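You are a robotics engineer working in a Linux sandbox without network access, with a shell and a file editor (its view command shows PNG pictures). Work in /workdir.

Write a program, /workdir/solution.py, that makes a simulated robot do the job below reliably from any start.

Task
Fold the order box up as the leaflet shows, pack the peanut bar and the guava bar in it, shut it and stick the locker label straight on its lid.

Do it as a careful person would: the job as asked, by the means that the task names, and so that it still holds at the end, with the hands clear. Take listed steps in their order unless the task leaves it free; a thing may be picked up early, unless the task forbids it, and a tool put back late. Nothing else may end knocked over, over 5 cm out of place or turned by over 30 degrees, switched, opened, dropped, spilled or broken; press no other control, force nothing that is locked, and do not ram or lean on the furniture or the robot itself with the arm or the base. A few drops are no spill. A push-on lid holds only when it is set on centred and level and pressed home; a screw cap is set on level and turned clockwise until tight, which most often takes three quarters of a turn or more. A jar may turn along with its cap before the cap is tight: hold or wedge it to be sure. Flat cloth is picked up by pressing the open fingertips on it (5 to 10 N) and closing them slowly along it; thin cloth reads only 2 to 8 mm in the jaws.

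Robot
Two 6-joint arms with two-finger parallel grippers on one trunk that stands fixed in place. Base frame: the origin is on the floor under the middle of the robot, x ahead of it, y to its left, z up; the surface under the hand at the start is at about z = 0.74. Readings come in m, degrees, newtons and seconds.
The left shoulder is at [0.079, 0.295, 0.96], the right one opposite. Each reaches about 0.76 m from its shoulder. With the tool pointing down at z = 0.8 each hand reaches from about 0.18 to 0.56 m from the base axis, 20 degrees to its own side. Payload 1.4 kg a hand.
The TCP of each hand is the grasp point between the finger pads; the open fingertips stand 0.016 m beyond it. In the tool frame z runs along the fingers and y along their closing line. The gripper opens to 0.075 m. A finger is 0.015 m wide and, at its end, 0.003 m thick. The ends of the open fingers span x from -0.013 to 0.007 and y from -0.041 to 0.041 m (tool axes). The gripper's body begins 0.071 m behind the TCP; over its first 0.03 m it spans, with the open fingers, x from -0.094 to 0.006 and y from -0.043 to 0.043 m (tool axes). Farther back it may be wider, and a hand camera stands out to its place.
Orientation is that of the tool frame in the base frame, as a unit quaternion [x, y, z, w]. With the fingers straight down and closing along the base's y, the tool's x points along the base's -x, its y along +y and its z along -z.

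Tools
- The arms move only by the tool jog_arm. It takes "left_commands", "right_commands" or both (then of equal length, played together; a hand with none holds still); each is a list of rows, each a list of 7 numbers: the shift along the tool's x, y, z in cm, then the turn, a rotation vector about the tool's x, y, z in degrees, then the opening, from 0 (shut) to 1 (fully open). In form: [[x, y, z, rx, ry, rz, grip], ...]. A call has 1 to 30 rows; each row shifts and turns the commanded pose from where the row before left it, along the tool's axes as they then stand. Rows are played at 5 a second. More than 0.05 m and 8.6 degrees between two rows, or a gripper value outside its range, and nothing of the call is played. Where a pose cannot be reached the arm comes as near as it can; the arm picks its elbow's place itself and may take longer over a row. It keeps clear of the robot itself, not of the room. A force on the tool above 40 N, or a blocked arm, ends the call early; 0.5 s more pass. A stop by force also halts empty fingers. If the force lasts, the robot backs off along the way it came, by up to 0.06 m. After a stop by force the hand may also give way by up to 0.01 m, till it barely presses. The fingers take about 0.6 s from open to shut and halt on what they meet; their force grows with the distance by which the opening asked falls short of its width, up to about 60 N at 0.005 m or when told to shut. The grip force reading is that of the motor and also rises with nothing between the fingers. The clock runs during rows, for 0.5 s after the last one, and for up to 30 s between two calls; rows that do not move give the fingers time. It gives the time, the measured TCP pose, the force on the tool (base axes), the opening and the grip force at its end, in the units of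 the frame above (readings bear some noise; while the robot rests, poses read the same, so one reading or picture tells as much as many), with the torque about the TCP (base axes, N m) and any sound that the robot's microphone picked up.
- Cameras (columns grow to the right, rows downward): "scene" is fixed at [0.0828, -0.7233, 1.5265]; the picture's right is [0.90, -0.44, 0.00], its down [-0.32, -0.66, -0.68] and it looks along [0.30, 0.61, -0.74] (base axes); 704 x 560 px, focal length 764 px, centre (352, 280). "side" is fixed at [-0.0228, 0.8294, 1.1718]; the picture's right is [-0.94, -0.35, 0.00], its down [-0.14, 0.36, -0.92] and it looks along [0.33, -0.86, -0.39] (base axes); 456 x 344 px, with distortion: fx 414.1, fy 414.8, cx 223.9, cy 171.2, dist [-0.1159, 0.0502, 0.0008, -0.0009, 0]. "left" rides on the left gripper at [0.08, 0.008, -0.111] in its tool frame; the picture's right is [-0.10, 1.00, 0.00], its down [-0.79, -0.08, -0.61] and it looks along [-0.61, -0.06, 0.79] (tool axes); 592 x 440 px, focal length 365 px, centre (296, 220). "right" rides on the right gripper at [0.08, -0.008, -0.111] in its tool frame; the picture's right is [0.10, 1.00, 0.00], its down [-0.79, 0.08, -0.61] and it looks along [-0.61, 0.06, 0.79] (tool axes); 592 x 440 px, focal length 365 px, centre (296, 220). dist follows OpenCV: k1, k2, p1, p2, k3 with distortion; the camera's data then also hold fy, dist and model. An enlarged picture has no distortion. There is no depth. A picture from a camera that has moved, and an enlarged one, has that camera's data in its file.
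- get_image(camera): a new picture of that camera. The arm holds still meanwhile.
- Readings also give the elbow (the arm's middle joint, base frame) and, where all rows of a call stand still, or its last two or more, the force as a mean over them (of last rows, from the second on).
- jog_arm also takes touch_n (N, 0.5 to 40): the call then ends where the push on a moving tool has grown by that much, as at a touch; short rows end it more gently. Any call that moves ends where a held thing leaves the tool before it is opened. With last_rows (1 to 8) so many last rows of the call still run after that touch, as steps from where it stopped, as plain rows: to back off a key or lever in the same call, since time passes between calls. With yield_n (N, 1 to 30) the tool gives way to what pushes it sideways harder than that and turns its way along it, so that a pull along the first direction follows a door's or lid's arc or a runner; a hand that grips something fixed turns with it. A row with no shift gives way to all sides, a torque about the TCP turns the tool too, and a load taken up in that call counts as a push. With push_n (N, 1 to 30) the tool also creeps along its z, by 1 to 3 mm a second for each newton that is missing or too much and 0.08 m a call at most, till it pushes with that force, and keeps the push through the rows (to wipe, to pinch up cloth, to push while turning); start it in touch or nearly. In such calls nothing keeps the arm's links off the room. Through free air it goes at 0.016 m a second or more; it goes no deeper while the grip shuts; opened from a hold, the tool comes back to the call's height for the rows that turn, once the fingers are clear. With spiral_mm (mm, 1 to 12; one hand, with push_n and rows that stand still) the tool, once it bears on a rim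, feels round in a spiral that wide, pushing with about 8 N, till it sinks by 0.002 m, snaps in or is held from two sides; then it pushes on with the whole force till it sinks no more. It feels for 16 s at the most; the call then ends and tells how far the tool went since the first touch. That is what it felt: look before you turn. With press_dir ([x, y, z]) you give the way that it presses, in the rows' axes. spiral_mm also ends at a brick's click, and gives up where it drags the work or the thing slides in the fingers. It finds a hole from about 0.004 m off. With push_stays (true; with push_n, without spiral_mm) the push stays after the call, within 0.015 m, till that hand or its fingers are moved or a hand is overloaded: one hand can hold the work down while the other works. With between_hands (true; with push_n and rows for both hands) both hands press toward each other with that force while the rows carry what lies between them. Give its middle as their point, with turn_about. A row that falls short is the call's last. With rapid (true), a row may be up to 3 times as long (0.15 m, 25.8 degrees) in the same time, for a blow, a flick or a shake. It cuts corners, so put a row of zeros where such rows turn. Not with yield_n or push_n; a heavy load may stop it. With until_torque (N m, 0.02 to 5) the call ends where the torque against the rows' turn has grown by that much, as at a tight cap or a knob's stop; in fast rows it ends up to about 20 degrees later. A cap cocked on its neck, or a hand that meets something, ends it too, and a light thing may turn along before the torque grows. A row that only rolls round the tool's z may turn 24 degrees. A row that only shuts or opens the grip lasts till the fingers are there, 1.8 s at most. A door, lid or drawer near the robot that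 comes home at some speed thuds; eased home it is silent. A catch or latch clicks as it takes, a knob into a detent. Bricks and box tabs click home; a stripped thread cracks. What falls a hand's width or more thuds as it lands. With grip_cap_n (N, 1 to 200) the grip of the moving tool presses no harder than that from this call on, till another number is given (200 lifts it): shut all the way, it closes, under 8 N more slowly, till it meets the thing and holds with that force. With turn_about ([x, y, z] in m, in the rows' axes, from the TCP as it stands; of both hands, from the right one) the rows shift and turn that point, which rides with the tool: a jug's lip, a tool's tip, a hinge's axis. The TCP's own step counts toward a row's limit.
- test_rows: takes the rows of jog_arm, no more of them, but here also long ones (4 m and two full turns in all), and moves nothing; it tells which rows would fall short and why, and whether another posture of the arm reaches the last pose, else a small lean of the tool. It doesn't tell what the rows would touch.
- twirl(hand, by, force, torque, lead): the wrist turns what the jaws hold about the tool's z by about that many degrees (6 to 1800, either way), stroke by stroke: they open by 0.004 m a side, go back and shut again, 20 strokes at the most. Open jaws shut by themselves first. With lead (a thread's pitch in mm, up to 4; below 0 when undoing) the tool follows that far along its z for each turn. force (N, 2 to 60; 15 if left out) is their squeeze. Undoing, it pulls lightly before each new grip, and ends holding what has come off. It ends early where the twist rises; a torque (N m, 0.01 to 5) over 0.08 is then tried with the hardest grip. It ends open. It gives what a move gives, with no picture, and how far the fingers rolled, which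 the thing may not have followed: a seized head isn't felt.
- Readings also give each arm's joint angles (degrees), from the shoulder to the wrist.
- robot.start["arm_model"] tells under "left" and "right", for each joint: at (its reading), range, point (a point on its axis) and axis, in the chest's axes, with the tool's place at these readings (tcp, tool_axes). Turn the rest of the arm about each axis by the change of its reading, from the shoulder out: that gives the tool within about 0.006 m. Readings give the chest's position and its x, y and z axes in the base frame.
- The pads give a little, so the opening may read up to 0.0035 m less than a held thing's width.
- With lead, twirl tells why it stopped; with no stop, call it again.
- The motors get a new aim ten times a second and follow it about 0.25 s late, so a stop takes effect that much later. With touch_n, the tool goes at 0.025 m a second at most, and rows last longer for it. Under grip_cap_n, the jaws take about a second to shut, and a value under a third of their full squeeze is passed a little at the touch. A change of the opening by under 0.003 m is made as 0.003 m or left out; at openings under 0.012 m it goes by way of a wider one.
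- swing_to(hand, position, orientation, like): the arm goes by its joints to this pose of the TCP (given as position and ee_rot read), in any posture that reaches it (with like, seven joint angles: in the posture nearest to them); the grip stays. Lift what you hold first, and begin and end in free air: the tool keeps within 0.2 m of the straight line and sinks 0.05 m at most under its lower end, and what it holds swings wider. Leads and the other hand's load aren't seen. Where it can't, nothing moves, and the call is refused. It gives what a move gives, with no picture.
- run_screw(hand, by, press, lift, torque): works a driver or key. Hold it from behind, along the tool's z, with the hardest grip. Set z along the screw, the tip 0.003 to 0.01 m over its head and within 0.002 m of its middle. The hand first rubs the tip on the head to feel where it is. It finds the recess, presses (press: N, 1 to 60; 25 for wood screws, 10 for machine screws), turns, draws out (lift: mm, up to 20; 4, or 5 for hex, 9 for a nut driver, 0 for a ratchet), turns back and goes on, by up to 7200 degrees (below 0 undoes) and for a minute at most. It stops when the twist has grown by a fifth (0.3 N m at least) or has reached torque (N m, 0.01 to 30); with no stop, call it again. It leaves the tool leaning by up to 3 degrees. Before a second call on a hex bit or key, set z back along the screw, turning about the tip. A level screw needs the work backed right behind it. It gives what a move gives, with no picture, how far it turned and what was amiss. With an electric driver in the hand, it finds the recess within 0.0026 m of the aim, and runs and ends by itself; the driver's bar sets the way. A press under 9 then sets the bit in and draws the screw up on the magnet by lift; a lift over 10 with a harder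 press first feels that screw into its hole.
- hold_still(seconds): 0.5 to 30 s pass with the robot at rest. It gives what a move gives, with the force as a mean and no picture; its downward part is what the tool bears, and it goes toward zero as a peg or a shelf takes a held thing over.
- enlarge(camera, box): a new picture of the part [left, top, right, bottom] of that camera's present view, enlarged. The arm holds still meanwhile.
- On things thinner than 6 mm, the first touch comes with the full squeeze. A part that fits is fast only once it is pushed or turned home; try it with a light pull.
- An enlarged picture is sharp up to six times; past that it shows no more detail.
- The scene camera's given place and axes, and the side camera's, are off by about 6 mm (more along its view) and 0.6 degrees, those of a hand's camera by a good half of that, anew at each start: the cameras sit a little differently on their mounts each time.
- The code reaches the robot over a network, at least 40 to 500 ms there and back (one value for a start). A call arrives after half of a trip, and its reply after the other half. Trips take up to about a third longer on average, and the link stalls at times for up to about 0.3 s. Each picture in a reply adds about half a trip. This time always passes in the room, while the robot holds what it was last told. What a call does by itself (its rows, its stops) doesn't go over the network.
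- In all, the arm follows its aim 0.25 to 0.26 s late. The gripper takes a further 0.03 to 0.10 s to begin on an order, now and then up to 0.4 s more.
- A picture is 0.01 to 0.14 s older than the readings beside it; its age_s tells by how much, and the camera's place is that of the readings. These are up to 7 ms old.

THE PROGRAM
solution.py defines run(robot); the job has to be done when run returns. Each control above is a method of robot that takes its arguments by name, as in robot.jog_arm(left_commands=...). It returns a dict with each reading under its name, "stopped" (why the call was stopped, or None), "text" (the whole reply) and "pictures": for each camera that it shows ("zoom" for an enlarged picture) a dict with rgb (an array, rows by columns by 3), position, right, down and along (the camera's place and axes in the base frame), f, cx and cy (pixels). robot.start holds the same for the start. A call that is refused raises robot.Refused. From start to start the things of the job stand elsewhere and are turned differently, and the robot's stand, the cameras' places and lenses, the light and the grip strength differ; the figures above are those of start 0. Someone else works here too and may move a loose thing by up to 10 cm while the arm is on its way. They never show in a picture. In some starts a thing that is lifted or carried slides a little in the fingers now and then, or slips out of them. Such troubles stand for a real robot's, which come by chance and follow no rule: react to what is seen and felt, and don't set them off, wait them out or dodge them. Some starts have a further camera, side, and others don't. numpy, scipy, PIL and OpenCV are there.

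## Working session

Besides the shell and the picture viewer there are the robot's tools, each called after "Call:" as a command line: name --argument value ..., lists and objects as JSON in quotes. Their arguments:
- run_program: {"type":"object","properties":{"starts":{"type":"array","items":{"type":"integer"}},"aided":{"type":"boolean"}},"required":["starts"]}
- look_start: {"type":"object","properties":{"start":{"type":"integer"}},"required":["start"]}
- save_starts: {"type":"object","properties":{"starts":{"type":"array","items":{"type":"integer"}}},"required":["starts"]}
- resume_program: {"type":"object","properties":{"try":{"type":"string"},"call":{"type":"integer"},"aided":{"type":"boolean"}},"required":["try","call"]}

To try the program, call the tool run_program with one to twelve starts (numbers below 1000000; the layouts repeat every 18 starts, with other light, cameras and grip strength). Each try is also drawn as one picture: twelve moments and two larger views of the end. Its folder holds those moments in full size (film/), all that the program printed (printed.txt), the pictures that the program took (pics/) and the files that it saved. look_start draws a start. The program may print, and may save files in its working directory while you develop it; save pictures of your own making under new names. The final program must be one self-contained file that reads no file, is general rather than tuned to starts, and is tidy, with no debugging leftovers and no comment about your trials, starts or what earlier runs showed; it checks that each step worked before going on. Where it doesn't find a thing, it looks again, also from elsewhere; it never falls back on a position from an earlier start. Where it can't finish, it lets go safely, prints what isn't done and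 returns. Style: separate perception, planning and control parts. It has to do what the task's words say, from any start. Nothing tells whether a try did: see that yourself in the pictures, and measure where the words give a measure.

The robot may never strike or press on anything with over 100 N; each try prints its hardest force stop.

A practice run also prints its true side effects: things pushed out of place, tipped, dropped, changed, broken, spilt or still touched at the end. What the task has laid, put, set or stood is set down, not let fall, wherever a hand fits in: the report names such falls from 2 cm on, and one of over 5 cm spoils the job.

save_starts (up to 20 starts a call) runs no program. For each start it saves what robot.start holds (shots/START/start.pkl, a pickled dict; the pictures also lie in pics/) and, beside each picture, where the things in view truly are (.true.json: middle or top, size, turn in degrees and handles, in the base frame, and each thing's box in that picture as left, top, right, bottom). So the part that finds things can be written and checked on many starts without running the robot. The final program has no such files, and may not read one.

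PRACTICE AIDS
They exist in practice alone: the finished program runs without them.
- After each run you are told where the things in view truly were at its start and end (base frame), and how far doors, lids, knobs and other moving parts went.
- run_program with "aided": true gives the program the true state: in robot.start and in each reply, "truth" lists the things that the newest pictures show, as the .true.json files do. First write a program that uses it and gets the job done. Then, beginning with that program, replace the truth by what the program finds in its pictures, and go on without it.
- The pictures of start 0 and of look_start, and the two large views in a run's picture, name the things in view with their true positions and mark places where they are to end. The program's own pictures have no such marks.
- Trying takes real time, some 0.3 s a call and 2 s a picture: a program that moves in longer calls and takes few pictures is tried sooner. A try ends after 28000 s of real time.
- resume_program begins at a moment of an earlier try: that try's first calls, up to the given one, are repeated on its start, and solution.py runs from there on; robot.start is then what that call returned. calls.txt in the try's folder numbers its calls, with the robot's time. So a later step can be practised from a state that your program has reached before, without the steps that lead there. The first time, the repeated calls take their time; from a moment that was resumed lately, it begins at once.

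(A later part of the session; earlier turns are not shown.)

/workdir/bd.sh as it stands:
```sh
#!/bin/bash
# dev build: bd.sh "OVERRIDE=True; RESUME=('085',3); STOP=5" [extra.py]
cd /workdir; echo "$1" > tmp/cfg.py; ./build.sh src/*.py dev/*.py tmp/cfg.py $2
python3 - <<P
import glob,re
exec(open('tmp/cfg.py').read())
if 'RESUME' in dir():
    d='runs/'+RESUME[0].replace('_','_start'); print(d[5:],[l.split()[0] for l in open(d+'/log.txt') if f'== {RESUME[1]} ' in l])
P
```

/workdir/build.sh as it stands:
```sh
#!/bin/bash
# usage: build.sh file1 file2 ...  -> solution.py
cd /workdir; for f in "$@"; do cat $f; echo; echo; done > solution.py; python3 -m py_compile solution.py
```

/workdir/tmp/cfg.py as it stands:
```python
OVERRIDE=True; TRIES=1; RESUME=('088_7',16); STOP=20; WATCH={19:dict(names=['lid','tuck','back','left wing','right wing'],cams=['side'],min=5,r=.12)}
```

View /workdir/runs/094_start7/film.png

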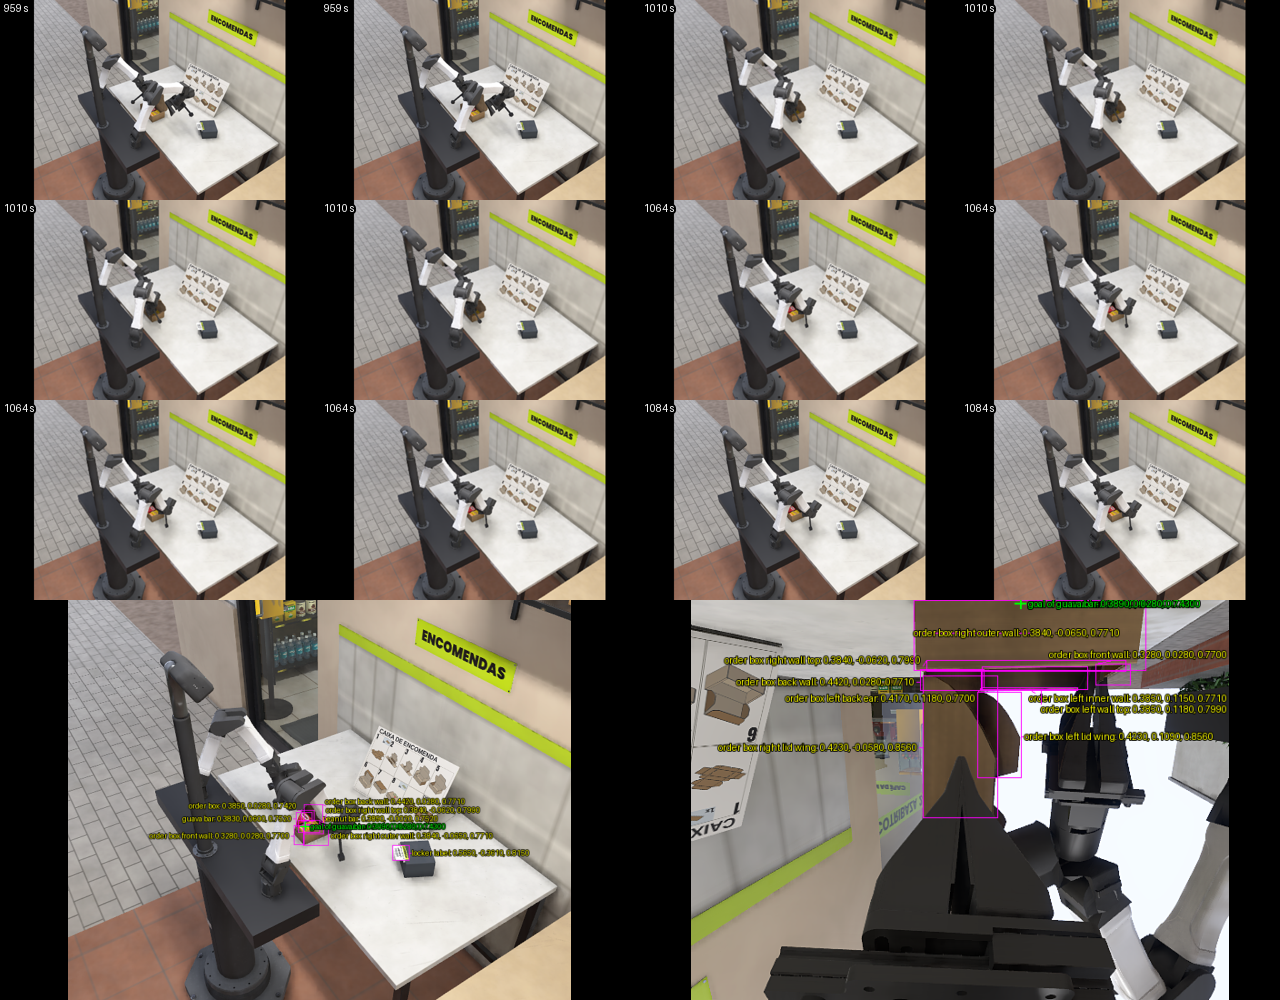

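```bash
cd /workdir && cat src/b_model.py src/f0_poses.py; sed -n 1,120p src/f1_moves.py
```

```text
# ----------------------------------------------------------------------------------------------
# The order box: rigid panels on creases. Its frame lies in the middle of the bottom panel,
# with x toward the lid, y to the left and z up.
# ----------------------------------------------------------------------------------------------

CARD = 0.003  # thickness of the board


class Panel:
    """A panel as it lies in the flat blank. Corners are in mm; a third entry marks that the
    edge from that corner on is a crease and not a cut."""

    def __init__(self, parent, pivot, axis, corners, holes=()):
        self.parent = parent
        self.pivot = np.array([pivot[0], pivot[1], 0.0]) / 1000
        self.axis = np.asarray(axis, float)
        self.outline = np.array([[c[0], c[1], 0.0] for c in corners]) / 1000
        self.holes = [np.array([[c[0], c[1], 0.0] for c in hole]) / 1000 for hole in holes]
        self.edges = np.vstack([self._sample(self.outline, [len(c) == 2 for c in corners], 1.0)]
                               + [self._sample(hole, [True] * len(hole), -1.0) for hole in self.holes])
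        self.outward = np.cross(Z, self.axis)

    @staticmethod
    def _sample(loop, is_cut, outward, spacing=0.004):
        """Rows of a point on the edge, the way out of the panel there, and whether the edge is cut."""
        following, rows = np.roll(loop, -1, axis=0), []
        outward *= np.sign(np.cross(loop, following)[:, 2].sum())
        for a, b, cut in zip(loop, following, is_cut):
            count = int(np.linalg.norm(b - a) / spacing + 0.1)
            rows += [[*(a + (i + 0.5) / count * (b - a)), *(outward * np.cross(unit(b - a), Z)), cut] for i in range(count)]
        return rows


def make_panels():
    c = "crease"
    notch = [(-115.3 + 10.5 * np.sin(a), 10.5 * np.cos(a)) for a in np.linspace(0, np.pi, 7)]
    corner = [(255 + 22 * np.sin(a), 55.7 + 22 * np.cos(a)) for a in np.linspace(0, np.pi / 2, 6)]
    slots = [[(a * 18, b * 84.6), (a * 42, b * 84.6), (a * 42, b * 89), (a * 18, b * 89)]
             for a in (1, -1) for b in (1, -1)]
    panels = {
        "bottom": Panel("table", (56.5, 0), Y,
                        [(56.5, 93.2, c), (-56.5, 93.2, c), (-56.5, -93.2, c), (56.5, -93.2, c)], slots),
        "front": Panel("bottom", (-56.5, 0), Y,
                       [(-56.5, 90, c), (-115.3, 90)] + notch + [(-115.3, -90, c), (-56.5, -90, c)]),
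        "back": Panel("table", (56.5, 0), -Y, [(56.5, 90, c), (114.2, 90, c), (114.2, -90, c), (56.5, -90, c)]),
        "lid": Panel("back", (114.2, 0), -Y, [(114.2, 82, c), (223.6, 82, c), (223.6, -82, c), (114.2, -82, c)]),
        "tuck": Panel("lid", (223.6, 0), -Y,
                      [(223.6, 77.7)] + corner + [(u, -v) for u, v in corner[::-1]] + [(223.6, -77.7, c)]),
    }
    ear = [(113, 90), (111.1, 118.2), (96.9, 143), (64, 143), (59.5, 138.4), (59.5, 90, c)]
    wing = [(218.8, 82), (201.5, 131.5), (164, 131.5), (149, 122.8), (137, 113.8), (126.2, 103), (120, 92.4),
            (118, 82, c)]
    inner = [(54.3, 158.1), (51, 215), (41, 215), (39, 218.3), (21, 218.3), (19, 215)]
    inner += [(-u, v) for u, v in inner[:0:-1]] + [(-54.3, 158.1, c)]
    outer = [(58.3, 93.2), (58.3, 151.3, c), (-58.3, 151.3), (-58.3, 93.2, c)]
    top = [(54.5, 151.3), (54.5, 158.1, c), (-54.5, 158.1), (-54.5, 151.3, c)]
    for side, s in SIGN.items():
        def mirrored(corners, along=1.0):
            return [(along * p[0], s * p[1]) + tuple(p[2:]) for p in corners]
        panels[side + " front ear"] = Panel("front", (0, s * 90), s * X, mirrored(ear, -1.0))
        panels[side + " back ear"] = Panel("back", (0, s * 90), s * X, mirrored(ear))
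        panels[side + " wing"] = Panel("lid", (0, s * 82), s * X, mirrored(wing))
        panels[side + " outer"] = Panel("bottom", (0, s * 93.2), s * X, mirrored(outer))
        panels[side + " top"] = Panel(side + " outer", (0, s * 151.3), s * X, mirrored(top))
        panels[side + " inner"] = Panel(side + " top", (0, s * 158.1), s * X, mirrored(inner))
    return panels


PANELS = make_panels()


def side_panels(side):
    return [side + part for part in (" outer", " top", " inner", " front ear", " back ear")]


def bend_range(name):
    """The least and the greatest angle that a crease takes."""
    return {"bottom": (0, 90), "ear": (-60, 135), "outer": (0, 90.5), "top": (0, 95), "inner": (0, 110), "lid": (-14, 91.5),
            "wing": (-90, 165)}.get(name.split()[-1], (0, 165))


def panel_frames(angles, box=np.eye(4)):
    """For each panel, the pose that carries its points in the flat blank to where they are.
    The bottom's angle, like the back wall's, is that by which it is tipped up about the crease between them."""
    frames = {}
    for name, panel in PANELS.items():
        frames[name] = frames.get(panel.parent, box) @ turn_about(panel.pivot, panel.axis, angles.get(name, 0.0))
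    return frames
DOWN = np.diag([-1.0, 1.0, -1.0])


def hand(heading, lean=(0.0, 0.0)):
    """A hand's orientation: its body lies toward the heading from its fingers, and its wrist
    leans by so many degrees toward x and y."""
    return rotvec(np.radians([-lean[1], lean[0], 0.0])) @ rot(Z, heading) @ DOWN


def leans(*sizes, count=8):
    return [size * np.array([cos(a), sin(a)]) for size in sizes for a in np.arange(count if size else 1) * 360 / count]


def standing(R, point, opening=0.0):
    """The tip pose above a point at which the lowest corner of the fingers is at its height."""
    return pose(R, point + Z * (max(-0.006 * R[2, 0], 0.006 * R[2, 0]) + (opening / 2 + 0.003) * abs(R[2, 1])))
class Hinge:
    """A crease as it stands in the room. Angle 0 is in line with the parent panel."""

    def __init__(self, world, name, **moved):
        panel = PANELS[name]
        frame = world.frames(**moved).get(panel.parent, world.box)
        self.name, self.pivot = name, apply(frame, panel.pivot)
        self.axis, self.outward, self.up = (frame[:3, :3] @ d for d in (panel.axis, panel.outward, Z))
        self.moment = world.crease_strength * np.ptp(panel.outline @ panel.axis)

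    def ray(self, angle):
        return cos(angle) * self.outward + sin(angle) * self.up

    def point(self, along, radius, angle, above=0.0):
        return self.pivot + (along * self.axis + radius * self.ray(angle) + above * self.ray(angle + 90)) * MM

    def resistance(self, angle, radius):
        """The force with which the crease is bent on, at this angle and radius."""
        return self.moment / (radius * MM) * self.ray(angle + 90)


def astride(hinge, angle, flip, slant=0.0):
    """A hand that points down a panel at this angle with a finger on either face, leaning by
    the slant along the crease. Flip tells which finger is on the upper face."""
    y, z = flip * hinge.ray(angle + 90), -cos(slant) * hinge.ray(angle) - sin(slant) * hinge.axis
    return np.column_stack([np.cross(y, z), y, z])


def drawn_back(tip, by):
    return tip @ pose(p=(0.0, 0.0, -by))


@dataclass
class OuterFinger:
    """An open hand over a panel's free edge that works it with the pad of its outer finger.
    The tilt is the hand's lean away from the crease; lengths are in mm."""
    hinge: Hinge
    width: float
    along: float
    flip: int
    slant: float = 0.0

    def step(self, point, tilt, opening, **more):
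        R = astride(self.hinge, 90 - tilt, self.flip, self.slant)
        return Step(shifted(standing(R, point), self.flip * R[:, 1] * opening * MM / 2), opening * MM, **more)

    def bite(self, angle, press=7.0):
        """The fingertip comes down beside the flat panel, bears against its cut edge and
        carries that up until the crease has given; it then lets the panel down again."""
        hinge = self.hinge

        def at(beyond, lifted=0.0, above=-2.0, **more):
            return self.step(hinge.point(self.along, self.width + beyond, lifted, above), 7, 55, **more)

        def carrying(lifted, effort, force=press):
            push = effort * hinge.resistance(lifted, self.width) - force * hinge.ray(lifted)
            return at(-1, lifted, push=push, angles={hinge.name: lifted}, pace=0.007)

        return [at(8, above=30), at(8, above=8, exact=True), at(7, push=-2.5 * Z, pace=0.003),
                at(0, push=-1.5 * Z - 9 * hinge.outward), at(-1, push=-1.5 * Z - 9 * hinge.outward),
                at(-1, push=-1.5 * Z - press * hinge.outward),
                *(carrying(a, min(1.2, a / 12)) for a in span(3, angle, 11)),
                carrying(angle / 2, 0.3, press / 2), carrying(angle / 3, 0, 0), at(10, angle / 3, check=True)]

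    def under(self, angle, tilt, overlap, opening, effort=1.0, press=0.0, clear=0.0, **more):
        """The finger behind the panel at this angle, reaching past its edge by the overlap."""
        hinge, radius = self.hinge, self.width
        if angle < 90 - tilt:
            point = hinge.point(self.along, radius, angle, -1.5) - overlap * MM * hinge.ray(90 - tilt)
        else:
            radius -= overlap
            point = hinge.point(self.along, radius, angle, -1.5)
        push = effort * hinge.resistance(angle, radius) - press * hinge.ray(angle)
        return self.step(point + clear * MM * hinge.outward, tilt, opening, push=push, angles={hinge.name: angle}, **more)


def press_holds(world, spots, force=18.0):
    """Ways to press the box down at any of the spots (box frame, mm). A spot that also has a
    direction is pressed with open fingers that stand apart that way."""
    moves, tipped = [], world.angles["bottom"]
    for spot in spots:
        level = {"bottom": 0.0, "back": world.angles["back"] + tipped} if tipped > 4 and spot[0] < 56 else {}
        if len(spot) == 3:
            opening, hands = 0.0, [hand(*way) for way in product(range(-150, 180, 30), leans(0, 20, 35, 48))]
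        else:
            opening, hands = 0.06, [world.box[:3, :3] @ rot(Z, spot[3] + turn) @ hand(0, (lean, 0))
                                    for turn, lean in product((90, -90), range(-40, 41, 10))]
        for R in hands:
            tip = standing(R, apply(world.box, np.array(spot[:3]) * MM), opening)
            steps = [Step(shifted(tip, 0.04 * Z), opening), Step(shifted(tip, 0.004 * Z), opening),
                     Step(tip, opening, pace=0.003), Step(tip, opening, -force * Z, level)]
            moves += [Move(side, steps, 1.3 * (1 - R[2, 2] ** 2), spot) for side in SIDES]
    return moves


def pinch_hold(world, side, R, spot, force, panels, cost, note):
    """A hold on an upright wall, which is pinched at this spot (box frame, mm) and pushed down."""
    tip = pose(world.box[:3, :3] @ R, apply(world.box, np.array(spot) * MM))
    steps = [Step(shifted(tip, 0.052 * Z), 0.036), Step(tip, 0.036, exact=True), Step(tip, squeeze=force), Step(tip, push=-12 * Z)]
    return Move(side, steps, cost, note, panels)


def front_holds(world, side):
    return [pinch_hold(world, side, hand(-SIGN[side] * 90, (0, SIGN[side] * out)), (-56.5, SIGN[side] * 38, 33), 25.0,
                       ["front"], abs(out - 38) / 16, out) for out in (38, 30, 46)]


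def side_holds(world, side):
    return [pinch_hold(world, side, hand(0, (-back, 0)), (along, SIGN[side] * 89.8, 30), 16.0,
                       side_panels(side), abs(back - 25) / 25, (along, back)) for along, back in product((-20, -5, 10), (15, 25, 35, 45))]


def carried(world, name, grip, states, pace=0.008):
    """The steps of a hand that pinches a panel while the creases go through these states."""
    held = inv(world.frames(**grip.angles)[name]) @ grip.tip
    return [Step(world.frames(**state)[name] @ held, 0.0, angles=state, pace=pace) for state in states]


def first_folds(world, goal):
    """Ways to break both wall creases while the back wall is held down: the bottom is tipped up
```

```bash
cd /workdir && ./bd.sh "OVERRIDE=True; TRIES=2; RESUME=('094_7',18); STOP=20; WATCH={18:dict(names=['lid','tuck','back','right wing'],cams=['scene'],min=8,r=.12),19:dict(names=['lid','tuck','back','left wing','right wing'],cams=['side'],min=5,r=.1)}"
```

```text
094_start7 ['619']
```

Call:
resume_program --try "094_start7" --call 619 --aided true

```text
start 7: the program ran to its end; ended at 1148 s after 109 calls; force stops 0; side effects: none; picture: runs/095_start7/film.png
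truly, at the start (base frame, m): order box middle [0.375, -0.113, 0.741], turned -105.0 degrees; peanut bar middle [0.368, 0.25, 0.748], turned 167.0 degrees; order box inside top [0.379, -0.114, 0.743], turned -105.0 degrees; guava bar middle [0.535, 0.125, 0.748], turned -66.0 degrees; locker label middle [0.565, -0.361, 0.815], turned -119.0 degrees; order box right outer wall middle [0.344, -0.231, 0.741], turned to -0.0 degrees (shut 90.0, open 0.0); order box right wall top middle [0.335, -0.263, 0.741], turned to 0.0 degrees (shut 90.0, open 0.0); order box right front ear middle [0.264, -0.203, 0.741], turned to -0.0 degrees (shut 90.0, open 0.0); order box right inner wall middle [0.327, -0.294, 0.741], turned to 0.0 degrees (shut 90.0, open 0.0); order box right back ear middle [0.427, -0.246, 0.741], turned to 0.0 degrees (shut 90.0, open 0.0); order box front wall middle [0.292, -0.091, 0.741], turned to 0.0 degrees (shut 90.0, open 0.0); order box back wall middle [0.458, -0.135, 0.741], turned to -0.0 degrees (shut 90.0, open 0.0); order box left front ear middle [0.323, 0.019, 0.741], turned to -0.0 degrees (shut 90.0, open 0.0); order box right lid wing middle [0.513, -0.256, 0.741], turned to 0.0 degrees (shut 90.0, open 0.0); order box left outer wall middle [0.406, 0.005, 0.741], turned to -0.0 degrees (shut 90.0, open 0.0); order box left wall top middle [0.414, 0.037, 0.741], turned to 0.0 degrees (shut 90.0, open 0.0)
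truly, at the end (base frame, m): order box middle [0.381, 0.029, 0.741], turned -88.0 degrees; peanut bar middle [0.387, -0.003, 0.751], turned 92.0 degrees; order box inside top [0.385, 0.029, 0.743], turned -88.0 degrees; guava bar middle [0.379, 0.059, 0.751], turned -89.0 degrees; locker label middle [0.565, -0.361, 0.815], turned -119.0 degrees; order box lid middle [0.381, 0.029, 0.797], turned to 91.1 degrees (shut 90.0, open 0.0); order box left wall top middle [0.379, 0.119, 0.799], turned to 93.6 degrees (shut 90.0, open 0.0); order box front wall middle [0.324, 0.027, 0.77], turned to 89.1 degrees (shut 90.0, open 0.0); order box tuck flap middle [0.327, 0.027, 0.769], turned to 88.5 degrees (shut 90.0, open 0.0); order box left lid wing middle [0.379, 0.11, 0.776], turned to 91.6 degrees (shut 90.0, open 0.0); order box left inner wall middle [0.379, 0.115, 0.771], turned to 85.7 degrees (shut 90.0, open 0.0); order box left outer wall middle [0.379, 0.122, 0.771], turned to 89.5 degrees (shut 90.0, open 0.0); order box back wall middle [0.437, 0.03, 0.771], turned to 91.3 degrees (shut 90.0, open 0.0); order box right wall top middle [0.384, -0.062, 0.799], turned to 90.8 degrees (shut 90.0, open 0.0); order box right lid wing middle [0.384, -0.053, 0.776], turned to 91.8 degrees (shut 90.0, open 0.0); order box right inner wall middle [0.384, -0.058, 0.771], turned to 88.5 degrees (shut 90.0, open 0.0)
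truly, parts that move: order box right outer wall turns from 90 (shut) to 0 (open) degrees: -0 at the start, -0 to 89.5 on the way, 89.5 at the end; order box right wall top turns from 90 (shut) to 0 (open) degrees: 0 at the start, 0 to 90.8 on the way, 90.8 at the end; order box right front ear turns from 90 (shut) to 0 (open) degrees: -0 at the start, -0 to 89.5 on the way, 89.5 at the end; order box right inner wall turns from 90 (shut) to 0 (open) degrees: 0 at the start, 0 to 88.5 on the way, 88.5 at the end; order box right back ear turns from 90 (shut) to 0 (open) degrees: 0 at the start, 0 to 89.5 on the way, 89.5 at the end; order box front wall turns from 90 (shut) to 0 (open) degrees: 0 at the start, 0 to 91.1 on the way, 89.1 at the end; order box back wall turns from 90 (shut) to 0 (open) degrees: -0 at the start, -0 to 91.3 on the way, 91.3 at the end; order box left front ear turns from 90 (shut) to 0 (open) degrees: -0 at the start, -0 to 89.5 on the way, 89.5 at the end
```

```bash
cd /workdir; cut -d' ' -f1,3- runs/095*/log.txt | cut -c1-200
```

```text
619 == 18 right wing (real 0 cpu 1)
619  # wing_folds R (0, 0) c2.3  | hold L 30 c0.5 tuck:4@0
627    look 0.87 tuck=55
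637      0 back=89 rw=-1 tip 81,-154,103 e -4,2,-18 f -0.6,-4.4,4.4 o0 B0.3,-0.4,-0.2 t0
641      1 back=89 rw=-1 tip 84,-115,97 e -2,0,-4 f -0.9,-4.2,3.7 o0 B0.3,-0.4,-0.2 t0
643      2 back=89 rw=-1 tip 62,-118,82 e -9,-2,-19 f -0.2,-4.2,4.1 o0 B0.3,-0.4,-0.2 t0
645      3 back=91 rw=21 tip 37,-115,83 e -12,2,-18 f -1.3,-0.6,0.4 o0 B0.1,-0.4,-0.2 t1
647      4 back=91 rw=41 tip 28,-106,94 e -9,6,-6 f -1.2,0.2,1.6 o0 B0.1,-0.6,-0.2 t1
649      5 lid=5 rw=54 tip 24,-101,94 e -5,3,-6 f -1.6,-0.6,2.7 o0 B0.1,-0.6,-0.3 t1
651      6 lid=2 rw=87 tip 11,-87,91 e -12,7,-9 f -1.3,-2.3,3.5 o0 B0.1,-0.6,-0.3 t0
653      7 rw=102 tip 12,-75,87 e -11,5,-14 f 1.5,2.8,0.3 o0 B0.1,-0.6,-0.3 t0
655      8 lid=-3 rw=122 tip 21,-62,91 e -7,6,-12 f 2.9,2.0,0.0 o0 B0.1,-0.6,-0.3 t0
657      9 lid=-3 back=89 rw=136 tip 30,-54,93 e -6,4,-10 f 2.5,3.1,0.1 o0 B0.1,-0.6,-0.2 t0
661      10 lid=-4 back=88 rw=154 tip 45,-51,96 e -1,-0,-6 f -0.0,-4.0,1.8 o0 B0.3,-0.6,-0.2 t0
663      11 lid=-2 back=89 rw=138 tip 35,-57,95 e 1,2,-8 f -2.2,-5.0,0.1 o0 B0.3,-0.6,-0.2 t0
665      12 lid=-2 back=89 rw=115 tip 24,-69,92 e -1,3,-10 f -3.8,-7.6,2.5 o0 B0.3,-0.6,-0.2 t0
667      13 lid=-1 rw=92 tip 27,-86,93 e 2,2,-9 f -4.4,-8.3,3.1 o0 B0.3,-0.6,-0.3 t0
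669      14 rw=92 tip 20,-102,86 e -5,0,-17 f -3.8,-8.3,4.8 o0 B0.3,-0.6,-0.3 t0
671      15 rw=92 tip 22,-142,109 e -3,1,-14 f -3.1,-6.4,4.2 o0 B0.3,-0.8,-0.1 t0
675    look 0.86 rw=92
675 == 19 shutting the lid (real 121 cpu 2)
675  # lid_shuts L 25 c0.2 
685      0 lid=-1 tuck=55 back=89 lw=92 rw=92 tip 60,27,221 e -0,-1,-1 f -0.1,0.0,0.2 o49 B0.1,-1.1,-0.1 t0
687      1 lid=-1 tuck=55 back=89 lw=92 rw=92 tip 59,28,202 e -1,-0,1 f 0.3,-0.4,-0.3 o49 B0.1,-1.2,0.0 t0
689      2 lid=1 tuck=78 back=89 lw=92 rw=92 tip 47,28,179 e -7,-0,-1 f 1.0,0.4,-2.5 o42 B0.1,-1.2,0.0 t0
691      3 lid=2 tuck=108 back=89 lw=92 rw=92 tip 41,29,161 e -7,1,2 f 0.6,-0.6,-0.4 o32 B0.1,-1.2,0.0 t0
693      4 lid=3 tuck=124 back=89 lw=92 rw=92 tip 43,29,153 e -2,1,4 f 1.3,0.8,2.0 o29 B0.3,-1.3,0.1 t0
695      5 lid=8 tuck=126 back=90 lw=92 rw=92 tip 29,29,148 e 8,1,10 f 2.0,-0.1,1.5 o29 B0.1,-1.2,0.0 t0
697      6 lid=15 tuck=132 back=91 lw=92 rw=92 tip 18,26,134 e 12,-2,10 f 1.3,-0.4,0.6 o33 B0.1,-1.2,0.0 t0
699      7 lid=28 tuck=135 back=91 lw=92 rw=92 tip 3,23,116 e 9,-5,8 f 0.3,-0.3,1.0 o37 B-1.4,-1.5,-0.0 t0
701      8 lid=51 tuck=132 back=91 lw=92 rw=92 tip -17,23,95 e 0,-5,4 f -0.7,-0.7,1.3 o37 B-2.0,-1.5,-0.2 t0
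703      9 lid=72 tuck=130 back=91 lw=92 rw=92 tip -28,23,71 e -5,-5,-3 f 7.2,-4.0,-10.8 o37 B-1.9,-1.2,0.0 t0
707    look 0.92 box 386,26,0.1 back=91 lid=72 tuck=129(!135)
709      0 lid=66 tuck=113 back=91 lw=92 rw=92 tip -28,23,80 e 10,-5,6 f -1.3,0.1,-1.4 o44 B0.9,-0.9,0.4 t0
711      1 lid=65 tuck=104 back=91 lw=92 rw=92 tip -33,23,82 e 17,-5,6 f -2.2,-0.4,-2.0 o64 B-0.1,-0.7,1.0 t0
713      2 lid=74 tuck=102 back=91 lw=92 rw=92 tip -38,23,79 e 12,-5,3 f -1.5,-0.1,-2.0 o64 B-1.7,-0.7,0.8 t0
715      3 lid=87 tuck=93 back=91 lw=92 rw=92 tip -41,22,65 e 11,-6,3 f -1.2,0.4,-2.8 o64 B-1.7,-0.7,0.8 t0
718      4 lid=91 tuck=88 back=91 lw=92 rw=92 tip -42,23,60 e 10,-5,-1 f -1.3,1.0,-7.6 o64 B-2.0,-0.2,1.3 t0
720      5 lid=91 tuck=88 back=91 lw=92 rw=92 tip -43,23,62 e 10,-5,-0 f -1.6,1.1,2.1 o64 B-2.0,-0.2,1.3 t0
722      6 lid=91 tuck=88 back=91 lw=92 rw=92 tip -51,27,114 e 2,-1,2 f -0.0,-0.2,-0.7 o64 B-2.0,0.1,1.3 t0
726    look 0.90 box 383,27,1.6 lid=91(!84) tuck=88(!98)
726 STOPPED
728 FINAL label 173,-394,73 yaw -30 tilt 0 lt=94 li=86
728 end real 212 cpu 5 pics 393
```

```bash
cd /workdir
cat src/a_geom.py | sed -n '95,208p'; cat src/c4_armmodel.py; sed -n '628,642p' runs/095_start7/calls.txt | cut -c1-300; ls runs/095_start7
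```

```text
    return np.linalg.norm(A[:3, 3] - B[:3, 3]), np.degrees(np.arccos(np.clip(cosine, -1, 1)))


def apart(A, B, size=0.08):
    """About how far the points of a thing of this size are apart in two poses."""
    distance, angle = gap(A, B)
    return np.hypot(distance, size * np.radians(angle))


def blend(A, B, s):
    R = A[:3, :3] @ rotvec(s * log_rot(A[:3, :3].T @ B[:3, :3]))
    return pose(R, (1 - s) * A[:3, 3] + s * B[:3, 3])


def nudge(values):
    """The pose of a small shift in mm and a turn in degrees."""
    return pose(rotvec(np.radians(values[3:])), values[:3] * MM)


def wrap(degrees, period=360.0):
    return (degrees + period / 2) % period - period / 2


# ----------------------------------------------------------------------------------------------
# Arm kinematics
# ----------------------------------------------------------------------------------------------

ARM_BASE = {"left": np.array([0.06, 0.3, 0.96]), "right": np.array([0.06, -0.3, 0.96])}
LINKS = np.array([[0, 0, 0], [0.02, 0, 0], [0, 0, 0.264], [0.245, 0, 0.06], [0.074, 0, 0], [0, 0, 0]], float)
JOINT_AXES = np.array([Z, Y, Y, Y, Z, X])
FLANGE_TO_TIP = pose(np.array([-Z, Y, X]).T, (0.1823, 0.0, -0.044))
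TCP_TO_TIP = pose(p=(0.0, 0.0, 0.016))
TIP_TO_TCP = inv(TCP_TO_TIP)
WIDEST = 0.075
FULL_GRIP = 200.0
LINK_MASSES = [(1, 1.47, (0, 0, 0.13)), (2, 0.98, (0.12, 0, 0.054)), (3, 0.47, (0.054, 0, 0.04)),
               (4, 0.4, (0, 0, 0)), (5, 0.7, (0.075, 0, 0))]
JOINT_STIFFNESS = np.array([80.0, 80.0, 80.0, 10.0, 10.0, 10.0])  # N m a radian
JOINT_LOW = np.array([-140.0, -84.0, -84.0, -84.0, -84.0, -114.0])
JOINT_HIGH = np.array([140.0, 114.0, 81.0, 84.0, 84.0, 114.0])


def joints_from_reading(side, reading):
    s = SIGN[side]
    a = reading
    return np.array([-s * a[0], a[1], a[3] - 90, a[4], s * (a[5] - 90), -s * a[6]])


def joints_to_reading(side, q):
    s = SIGN[side]
    return [float(a) for a in (-s * q[0], q[1], 0, q[2] + 90, q[3], 90 + s * q[4], -s * q[5])]


def joint_margin(q):
    """Degrees left to the nearest joint's end; negative where the joints can't be set so."""
    return np.nan_to_num(np.minimum(q - JOINT_LOW, JOINT_HIGH - q).min(axis=-1), nan=-90.0)


class Chain:
    """An arm's links, from its base to the point between its fingertips."""

    def __init__(self, side, misplacement=np.eye(4)):
        self.side, self.base = side, pose(p=ARM_BASE[side]) @ misplacement

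    def frames(self, q):
        """The frames after each of the six joints, and that of the tips."""
        T, frames = self.base, []
        for i, (link, axis) in enumerate(zip(LINKS, JOINT_AXES)):
            T = T @ pose(rot(axis, q[..., i]), link)
            frames.append(T)
        return frames + [T @ FLANGE_TO_TIP]

    def forward(self, q):
        return self.frames(q)[-1]

    def inverse(self, tip):
        """The elbow-up joint angles for tip poses; NaN where they are out of reach."""
        F = inv(self.base) @ tip @ inv(FLANGE_TO_TIP)
        w = F[..., :3, 3]
        yaw = np.arctan2(w[..., 1], w[..., 0])
        M = rot(Z, -np.degrees(yaw)) @ F[..., :3, :3]
        pitch = np.arctan2(-M[..., 2, 0], M[..., 0, 0])
        swing = np.arcsin(np.clip(M[..., 1, 0], -1, 1))
        roll = np.arctan2(-M[..., 1, 2], M[..., 1, 1])
        r = np.hypot(w[..., 0], w[..., 1]) - LINKS[1, 0] - LINKS[4, 0] * np.cos(pitch)
        h = w[..., 2] + LINKS[4, 0] * np.sin(pitch)
        upper, fore = LINKS[2, 2], np.linalg.norm(LINKS[3])
        cosine = (r * r + h * h - upper ** 2 - fore ** 2) / (2 * upper * fore)
        bend = np.arccos(np.where(np.abs(cosine) > 1, np.nan, cosine))
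        shoulder = np.arctan2(r, h) - np.arctan2(fore * np.sin(bend), upper + fore * np.cos(bend))
        elbow = bend - np.arctan2(LINKS[3, 0], LINKS[3, 2])
        return np.degrees(np.stack([yaw, shoulder, elbow, pitch - shoulder - elbow, swing, roll], axis=-1))

    def jacobian(self, q, short=0.0):
        """How a point this far short of the tips moves with each joint's radian."""
        frames = self.frames(q)
        point = apply(frames[-1], -short * Z)
        return np.stack([np.cross(F[..., :3, :3] @ a, point - F[..., :3, 3]) for F, a in zip(frames, JOINT_AXES)], -1)

    def give(self, q):
        """The degrees by which each joint gives for a newton at the fingertips."""
        return np.degrees(self.jacobian(q) / JOINT_STIFFNESS)

    def gravity_torque(self, q):
        frames, torque = self.frames(q), np.zeros(q.shape)
        for link, mass, centre in LINK_MASSES:
            place = apply(frames[link], centre)
            for i in range(link + 1):
                lever, axis = place - frames[i][..., :3, 3], frames[i][..., :3, :3] @ JOINT_AXES[i]
                torque[..., i] += 9.81 * mass * (lever[..., 0] * axis[..., 1] - lever[..., 1] * axis[..., 0])
        return torque


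AS_BUILT = {side: Chain(side) for side in SIDES}  # the arms as the robot itself reckons them
class ArmModel:
    """How an arm and its camera differ from what the motors tell. The rows of its values are the
    joints' offsets, their sag under gravity, their play, and how base and camera are misplaced."""

    USUAL = np.array([[0] * 6, [0, 0.05, 0.16, 0.36, 0.05, 0], [-0.21, -0.07, -0.05, 0.13, 0.11, 0.16],
                      [0, 0, 1, 0, -0.7, 0], [0] * 6], float)
    SPREAD = np.array([[0.5, 0.7, 0.8, 3, 3, 3], [0.01, 0.02, 0.06, 0.1, 0.2, 0.01], [0.04] * 6,
                       [12, 8, 3, 0.4, 0.5, 0.1], [3.5, 3.5, 5, 0.35, 0.35, 0.35]])

    def __init__(self, side, mount):
        self.side, self.given_mount = side, mount
        self.adopt(self.USUAL)

    def adopt(self, values):
        self.values = values.reshape(5, 6)
        self.offsets, self.sag, self.play, base, camera = self.values
        self.chain, self.mount = Chain(self.side, nudge(base)), self.given_mount @ nudge(camera)

    def error(self, q, slip):
        return self.offsets + self.sag * self.chain.gravity_torque(q) + self.play * slip


def camera_pose(picture):
    U, _, V = np.linalg.svd(np.array([picture["right"], picture["down"], picture["along"]]).T)
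    return pose(U @ V, picture["position"])


FINGER_POINTS = np.array([[0.0068, -0.0388, -0.0025], [0.0068, 0.0388, -0.0025]])  # as the hand's camera sees them, wide open


def find_fingertips(views, expected):
    """The pixels of the two fingertips, which stay dark and in place in all of a hand's views."""
    shade, tips = np.percentile([view.image[..., 0] for view in views], 70, axis=0).astype(np.float32), []
    for middle in expected:
        pixels = middle + grid(np.arange(-45, 45, 0.25), np.arange(-45, 45, 0.25), 0)[..., 1::-1]
        part = views[0].sample(pixels, shade)
        low, high = cv2.erode(part, np.ones((21, 21))), cv2.dilate(part, np.ones((21, 21)))
        dark = np.where(high - low > 0.2, part < (low + high) / 2, part < 0.5).astype(np.uint8)
        outline = max(cv2.findContours(dark, cv2.RETR_EXTERNAL, cv2.CHAIN_APPROX_NONE)[0], key=cv2.contourArea)[:, 0]
        outline = pixels[outline[:, 1], outline[:, 0]]
        top = outline[:, 1].min()
        tips.append([outline[outline[:, 1] < top + 1.5, 0].mean(), top])
    return np.array(tips)


def calibrate(models, shots, anchor):
    """Fits the arms' models to shots of the flat blank, each with its joint angles, slip and fit.
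    Tells by what pose the whole scene has to be moved along the table to suit the arms."""
    tips, weights = {}, {}
    for side, model in models.items():
        view = shots[side][0][2].views[0]
        tips[side] = find_fingertips([fit.views[0] for _, _, fit in shots[side]],
                                     view.project(apply(view.place @ inv(model.mount), FINGER_POINTS)))
        spreads = [fit.spread[-6:, -6:] + np.diag(np.repeat([0.4, 0.09], 3) ** 2) for _, _, fit in shots[side]]
        weights[side] = np.linalg.cholesky(np.linalg.inv(spreads))

    def misses(values):
        parts, shift = [values[:3] / [12, 12, 0.6]], slid(anchor, values) @ inv(anchor)
        for (side, model), own in zip(models.items(), values[3:].reshape(2, -1)):
            model.adopt(own)
            q, slip, fits = (np.array(column) for column in zip(*shots[side]))
            places = model.chain.forward(q + model.error(q, slip)) @ model.mount @ FOCUS
            off = np.array([inv(shift @ fit.views[0].place @ FOCUS) for fit in fits]) @ places
            off = np.hstack([off[:, :3, 3] / MM, np.degrees(log_rot(off[:, :3, :3]))])
            view = fits[0].views[0]
            parts += [(model.values - model.USUAL) / model.SPREAD, np.einsum("ni,nij->nj", off, weights[side]),
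                      (view.project(apply(view.place @ inv(model.mount), FINGER_POINTS)) - tips[side]) / 0.5]
        return np.concatenate([part.ravel() for part in parts])

    values = least_squares(misses, np.r_[0, 0, 0, np.tile(ArmModel.USUAL.ravel(), 2)], max_nfev=5).x
    values = least_squares(misses, values, loss="soft_l1", f_scale=2.5, max_nfev=5).x
    return slid(anchor, values) @ inv(anchor), misses(values).std()
628 1046.5 s jog_arm
629 1047.6 s jog_arm
630 1050.4 s jog_arm
631 1051.5 s jog_arm
632 1053.6 s jog_arm
633 1053.8 s enlarge
634 1054.0 s enlarge
635 1054.2 s enlarge
636 1055.3 s jog_arm
637 1055.4 s enlarge
638 1057.4 s jog_arm
639 1058.7 s jog_arm
640 1059.8 s jog_arm
641 1059.9 s enlarge
642 1061.0 s jog_arm
calls.txt
ck_18.pkl
ck_19.pkl
film
film.png
log.txt
looks.pkl
pics
printed.txt
solution.py
```

```bash
cd /workdir && cat off.py | head -40; cat src/d_plan.py
```

```text
# offline: python3 off.py script.py  (runs script inside the namespace of the current sources)
import sys,os,types,glob; src=open(sys.argv[1]).read() if len(sys.argv)>1 and sys.argv[1]!='-' else sys.stdin.read(); os.chdir('/workdir/tmp'); sys.path.insert(0,'/workdir')
m=types.ModuleType('sol'); sys.modules['sol']=m; G=m.__dict__
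for f in sorted(glob.glob('/workdir/src/*.py'))+sorted(glob.glob('/workdir/dev/*.py')): exec(compile(open(f).read(),f,'exec'),G)
G['DRY']=True; G['ROBOT']=object(); G['ARGS']=sys.argv[2:]; exec(src,G)
# ==============================================================================================
# PLANNING: the room that arms and things take up, and the choice among ways to make a move
# ==============================================================================================

def chain_of_balls(a, b, count):
    return np.linspace(a, b, count) / 1000


FINGER_BALLS = np.vstack([chain_of_balls((3, 1.5, 12, 3), (0, 3, -10, 6), 3),
                          chain_of_balls((-3, 1.5, 12, 3), (-17, 3, -11, 6), 3),
                          chain_of_balls((-2, 5, -22, 8), (-7, 12, -52, 13), 3),
                          chain_of_balls((-22, 5, -23, 8), (-42, 10, -52, 13), 3),
                          chain_of_balls((-25, 12, -54, 13), (-80, 8, -62, 12), 3)])
HAND_BALLS = np.vstack([chain_of_balls((x, -30, -77, 17), (x, 30, -77, 17), 3) for x in (-80, -44, -9)]
                       + [chain_of_balls((-44, 0, -105, 32), (-44, 0, -180, 32), 4),
                          chain_of_balls((-80, 0, -100, 15), (-80, 0, -100, 15), 1),
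                          chain_of_balls((0, 0, -122, 9), (65, 0, -122, 9), 5)])
CAMERA_BALL = np.array([0.088, 0.009, -0.122, 0.019])
LINK_BALLS = {3: np.vstack([chain_of_balls((74, 0, 58, 34), (74, 0, 76, 34), 2),
                            chain_of_balls((7, 0, 0, 50), (52, 0, 70, 32), 3)]),
              2: chain_of_balls((58, 0, 59, 36), (247, 0, 64, 46), 6),
              1: chain_of_balls((0, 0, 140, 45), (-10, 0, 305, 80), 4)}
FINGERS = 2 * len(FINGER_BALLS)  # the first balls of an arm cover its fingers,
FINGER_ENDS = 12  # and the first of those the fingers' ends
HAND = FINGERS + len(HAND_BALLS) + 1


def arm_balls(chain, q, opening):
    """The middles and radii of balls that cover an arm, for any number of postures."""
    frames = chain.frames(q)
    mirror = np.tile([[1, 1, 1, 1], [1, -1, 1, 1]], (len(FINGER_BALLS), 1))
    hand = np.vstack([np.repeat(FINGER_BALLS, 2, axis=0) * mirror, HAND_BALLS, CAMERA_BALL * [1, SIGN[chain.side], 1, 1]])
    spread = np.zeros((HAND, 3))
    spread[:FINGERS, 1] = mirror[:, 1] / 2
    middles = [apply(frames[-1] @ TIP_TO_TCP, hand[:, :3] + np.asarray(opening)[..., None, None] * spread)]
    middles += [apply(frames[link], balls[:, :3]) for link, balls in LINK_BALLS.items()]
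    radii = np.concatenate([hand[:, 3]] + [balls[:, 3] for balls in LINK_BALLS.values()])
    return np.concatenate(middles, axis=-2).astype(np.float32), radii.astype(np.float32)


def ball_gaps(a, b):
    """For each posture in a, the least room between its balls and any of those in b."""
    here, there = a[0].reshape(-1, 3), b[0].reshape(-1, 3)
    squares = (here ** 2).sum(1)[:, None] + (there ** 2).sum(1) - 2 * here @ there.T
    room = (np.sqrt(np.abs(squares)) - np.resize(b[1], len(there))).min(axis=1)
    return (room.reshape(a[0].shape[:-1]) - a[1]).min(axis=-1)


SHELF = Block(pose(p=(SHELF_FRONT - 0.12, 0.0, SHELF_TOP - 0.1)), np.array([0.12, 0.49, 0.1]), 0.03, 6.0)
SHOULDERS = {side: Block(pose(p=ARM_BASE[side] + [0.01, 0, -0.01]), np.array([0.05, 0.05, 0.06]), 0.03, 6.0)
             for side in SIDES}
ARM_BERTH = 0.035
LEAST_ROOM = 0.008  # nearer to itself than this, the robot cuts a move short


def panel_block(name, frame):
    outline = PANELS[name].outline
    low, high = outline.min(axis=0), outline.max(axis=0)
    if name.endswith("wing"):
        low = low + [0.015, 0, 0]
    weight = {"ear": 0.7, "tuck": 1.0, "wing": 4.0}.get(name.split()[-1], 1.5)
    return Block(frame @ pose(p=(low + high) / 2), (high - low) / 2 + [0, 0, CARD / 2], 0.012, weight)


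def crowding(room, berth):
    return np.maximum(0, 1 - room / berth) ** 2


@dataclass
class Step:
    """A waypoint of the fingertips."""
    tip: np.ndarray
    opening: float = 0.0
    push: np.ndarray = field(default_factory=lambda: np.zeros(3))  # the force that they exert there
    angles: dict = field(default_factory=dict)  # the creases that have moved by then
    pace: float = 0.008  # the way covered in one row
    exact: bool = False  # whether the arm is trimmed onto this step before it goes on
    dwell: float = 0.0  # the seconds for which it then waits, so that a crease sets
    tracked: bool = False  # whether what the load takes from this step is made up in the next
    squeeze: float = 0.0  # if given, the fingers take their opening at rest, and from then on grip no harder than this
    check: bool = False  # whether the move goes on from here only once the outcome has been checked
    box: np.ndarray = None  # where the box is by then, if it is taken along


@dataclass
class Move:
    side: str
    steps: list
    cost: float = 0.0
    note: object = None
    pinches: list = None  # the panels between the fingers of a hand that holds the box


class Planner:
    def __init__(self, world, arms):
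        self.world, self.arms = world, arms
        self.random = np.random.default_rng(0)

    def obstacles(self, step):
        world = self.world
        blocks = dict(world.blocks(), shelf=SHELF)
        if world.box is not None:
            frames = panel_frames({**world.angles, **step.angles}, world.box if step.box is None else step.box)
            blocks.update({name: panel_block(name, frame) for name, frame in frames.items()})
        return blocks

    def gaps(self, balls, step, touched):
        """The room that each posture leaves to each obstacle at a step. Fingers may meet the touched ones,
        and their ends may come close to whatever lies flat."""
        gaps = {"table": (balls[0][..., FINGER_ENDS:, 2] - balls[1][FINGER_ENDS:]).min(axis=-1) - TABLE}
        blocks = {"table": Block(np.eye(4), np.zeros(3), 0.012)}
        for name, block in self.obstacles(step).items():
            flat = block.frame[2, 3] + np.abs(block.frame[2, :3]) @ block.half < TABLE + 0.006
            if not flat:
                blocks[name] = block
                gaps[name] = block.gaps(balls)[..., FINGER_ENDS if touched is None else FINGERS * (name in touched):].min(axis=-1)
        return gaps, blocks

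    def as_read(self, side, q, pushes=None):
        """The joint angles that the robot reads in true postures, or that it is asked for to push there."""
        lead = 0.0 if pushes is None else np.einsum("...i,...ij", pushes, AS_BUILT[side].give(q))
        return q - self.arms[side].model.offsets + lead

    def own_room(self, side, q, openings, pushes=None):
        """The room between each posture and the robot's stand, as the robot itself reckons it."""
        balls = arm_balls(AS_BUILT[side], self.as_read(side, q, pushes), openings)
        return np.minimum(SHELF.gaps(balls).min(axis=-1), SHOULDERS[side].gaps(balls)[..., :HAND].min(axis=-1))

    def costs(self, side, tips, openings, pushes, steps, touched):
        """How cramped each row of tip poses is, apart from the other arm; and its joint angles."""
        chain = self.arms[side].chain
        q = chain.inverse(tips)
        margin = np.minimum(joint_margin(self.as_read(side, q)), joint_margin(self.as_read(side, q, pushes)) + 3).min(axis=1)
        steady = np.nan_to_num(np.abs(np.diff(q, axis=1, prepend=q[:, :1]))).max(axis=(1, 2)) < 120
        able = np.flatnonzero((margin > 0) & steady)
        costs = np.full(len(tips), np.inf)
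        if len(able):
            openings = np.broadcast_to(openings, q.shape[:2])[able]
            middles, radii = arm_balls(chain, q[able], openings)
            worst = {}
            for i, step in enumerate(steps):
                gaps, blocks = self.gaps((middles[:, min(i, middles.shape[1] - 1)], radii), step, touched)
                for name, block in blocks.items():
                    worst[name] = np.maximum(worst.get(name, 0), block.weight * crowding(gaps[name], block.berth))
            own = self.own_room(side, q[able], openings, pushes[able]).min(axis=1)
            total = sum(worst.values()) + 1.5 * crowding(margin[able], 12.0) + 6 * crowding(own, 0.025)
            costs[able] = np.where(own > LEAST_ROOM, total, np.inf)
        return costs, q

    def ranked(self, moves, touched):
        """The moves that can be made, cheapest first, each with its joint angles."""
        found = []
        for side in SIDES:
            own = [move for move in moves if move.side == side]
            if own:
                tips = np.array([[step.tip for step in move.steps] for move in own])
                openings = np.array([[step.opening for step in move.steps] for move in own])
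                pushes = np.array([[step.push for step in move.steps] for move in own])
                costs, q = self.costs(side, tips, openings, pushes, own[0].steps, touched)
                found += [(replace(m, cost=m.cost + c), j) for m, c, j in zip(own, costs, q) if np.isfinite(c)]
        if not found:
            raise Failure("no arm reaches there")
        return sorted(found, key=lambda entry: entry[0].cost)

    def between_arms(self, side, q, openings, other_q, other_openings, pushes=None, other_pushes=None, berth=ARM_BERTH):
        """The cost of each posture of one arm beside all the given postures of the other."""
        other = OTHER[side]
        true = ball_gaps(arm_balls(self.arms[side].chain, q, openings),
                         arm_balls(self.arms[other].chain, other_q, other_openings))
        read = ball_gaps(arm_balls(AS_BUILT[side], self.as_read(side, q), openings),
                         arm_balls(AS_BUILT[other], self.as_read(other, other_q), other_openings))
        if pushes is not None:
            read = np.minimum(read, ball_gaps(arm_balls(AS_BUILT[side], self.as_read(side, q, pushes), openings),
                                              arm_balls(AS_BUILT[other], self.as_read(other, other_q, other_pushes), other_openings)))
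        return 6 * crowding(np.minimum(true, read), berth) + 20 * (read < LEAST_ROOM)

    def best(self, moves, touched, limit=np.inf):
        move = self.ranked(moves, touched)[0][0]
        if move.cost > limit:
            raise Failure("there is no room for the hand")
        return move

    def least_cost(self, moves, touched):
        try:
            return self.ranked(moves, touched)[0][0].cost
        except Failure:
            return np.inf

    def best_beside(self, moves, touched, other, berth=ARM_BERTH):
        """The best move that keeps clear of the other hand's."""
        other_q = self.arms[other.side].chain.inverse(np.array([step.tip for step in other.steps]))

        def cost(entry):
            (move, q), pair = entry, (entry[0], other)
            openings, pushes = ([np.array([getattr(step, part) for step in m.steps]) for m in pair] for part in ("opening", "push"))
            return move.cost + self.between_arms(move.side, q, openings[0], other_q, openings[1], *pushes, berth).max()

        return min(self.ranked(moves, touched)[:45], key=cost)[0]

    def best_with_hold(self, moves, touched, holds):
        """The best move together with a way for the other hand to hold the box down meanwhile."""
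        ranked, best = self.ranked(moves, touched), None
        for side in SIDES:
            own = [entry for entry in ranked if entry[0].side == side][:25]
            options = [hold for hold in holds if hold.side != side]
            if not own or not options or own[0][0].cost > ranked[0][0].cost + 3:
                continue
            states = options[0].steps[-1:] + [step for step in own[0][0].steps if step.angles and step.box is None]
            tips = np.array([hold.steps[-1].tip for hold in options])
            spans = np.array([hold.steps[-1].opening for hold in options])
            pushes = np.array([[hold.steps[-1].push] for hold in options])
            costs, q = self.costs(OTHER[side], tips[:, None], spans[:, None], pushes, states, options[0].pinches)
            costs += [hold.cost for hold in options]
            fair = np.argsort(costs)[:min(150, np.isfinite(costs).sum())]
            for move, joints in own:
                if not len(fair) or (best and move.cost + costs[fair[0]] >= best[0]):
                    break
                twist = np.max([np.abs(np.cross(s.tip[:3, 3] - tips[fair, :3, 3], s.push)[:, 2]) for s in move.steps], 0)
                total = move.cost + costs[fair] + (twist / (0.35 + 3 * spans[fair])) ** 4 + self.between_arms(
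                    OTHER[side], q[fair, 0], spans[fair], joints, np.array([step.opening for step in move.steps]),
                    options[0].steps[-1].push, np.array([step.push for step in move.steps]))
                if best is None or total.min() < best[0]:
                    best = (total.min(), move, options[fair[total.argmin()]])
        if best is None:
            raise Failure("the box can't be held there")
        return replace(best[1], cost=best[0]), best[2]

    def way(self, side, goal, opening, load=None):
        """Tip poses that lead through free air from where the arm is aimed to the goal."""
        arm, other = self.arms[side], self.arms[OTHER[side]]
        ends = arm.chain.inverse(np.array([arm.aim, goal]))
        if np.isnan(ends).any():
            raise Failure("out of the arm's reach")
        s = np.linspace(0, 1, 25)[:, None]
        bends = np.hstack([6.75 * s * (1 - s) ** 2, 6.75 * s ** 2 * (1 - s)])
        straight = arm.chain.forward(ends[0] + s * (ends[1] - ends[0]))
        length = np.linalg.norm(np.diff(straight[:, :3, 3], axis=0), axis=1).sum()
        best, reach = (np.inf, np.zeros((2, 3)), None), min(0.06, 0.01 + length / 3)
        detours = np.array([[Z * a, Z * b] for a, b in ((0, 0), (1, 1), (2, 0.3), (0.3, 2), (2, 2))]) * reach * 0.6
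        for tolerated in [0.4] * 4 + [2.0] * 8:
            q = arm.chain.inverse(shifted(straight, bends @ detours))
            for detour, path in zip(detours, q):
                cost = 4 * np.linalg.norm(detour, axis=1).sum()
                if cost < best[0] and joint_margin(self.as_read(side, path[2:-2])).min() > -2:
                    cost += self._way_cost(side, path[1:-1], opening, other, load)
                    best = min(best, (cost, detour, path), key=lambda entry: entry[0])
            if best[0] - 4 * np.linalg.norm(best[1], axis=1).sum() < tolerated:
                break
            detours = best[1] + reach * self.random.normal(size=(14, 2, 3)) * 0.7
        if best[2] is None:
            raise Failure("no free way for the arm")
        return best[2], best[0]

    def _way_cost(self, side, path, opening, other, load):
        chain = self.arms[side].chain
        balls = arm_balls(chain, path, opening)
        if load is not None:
            balls = (np.concatenate([balls[0], apply(chain.forward(path), load[:, :3])], axis=1),
                     np.concatenate([balls[1], load[:, 3]]))
        gaps, blocks = self.gaps(balls, Step(None), ())
        gaps["table"] = balls[0][..., 2].min(axis=-1) - TABLE - 0.012
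        costs = sum(2 * block.weight * crowding(gaps[name], block.berth + 0.006) for name, block in blocks.items())
        costs += 10 * crowding(self.own_room(side, path, opening), 0.03)
        return (costs + self.between_arms(side, path, opening, other.true_joints, other.opening)).sum() / 2
```

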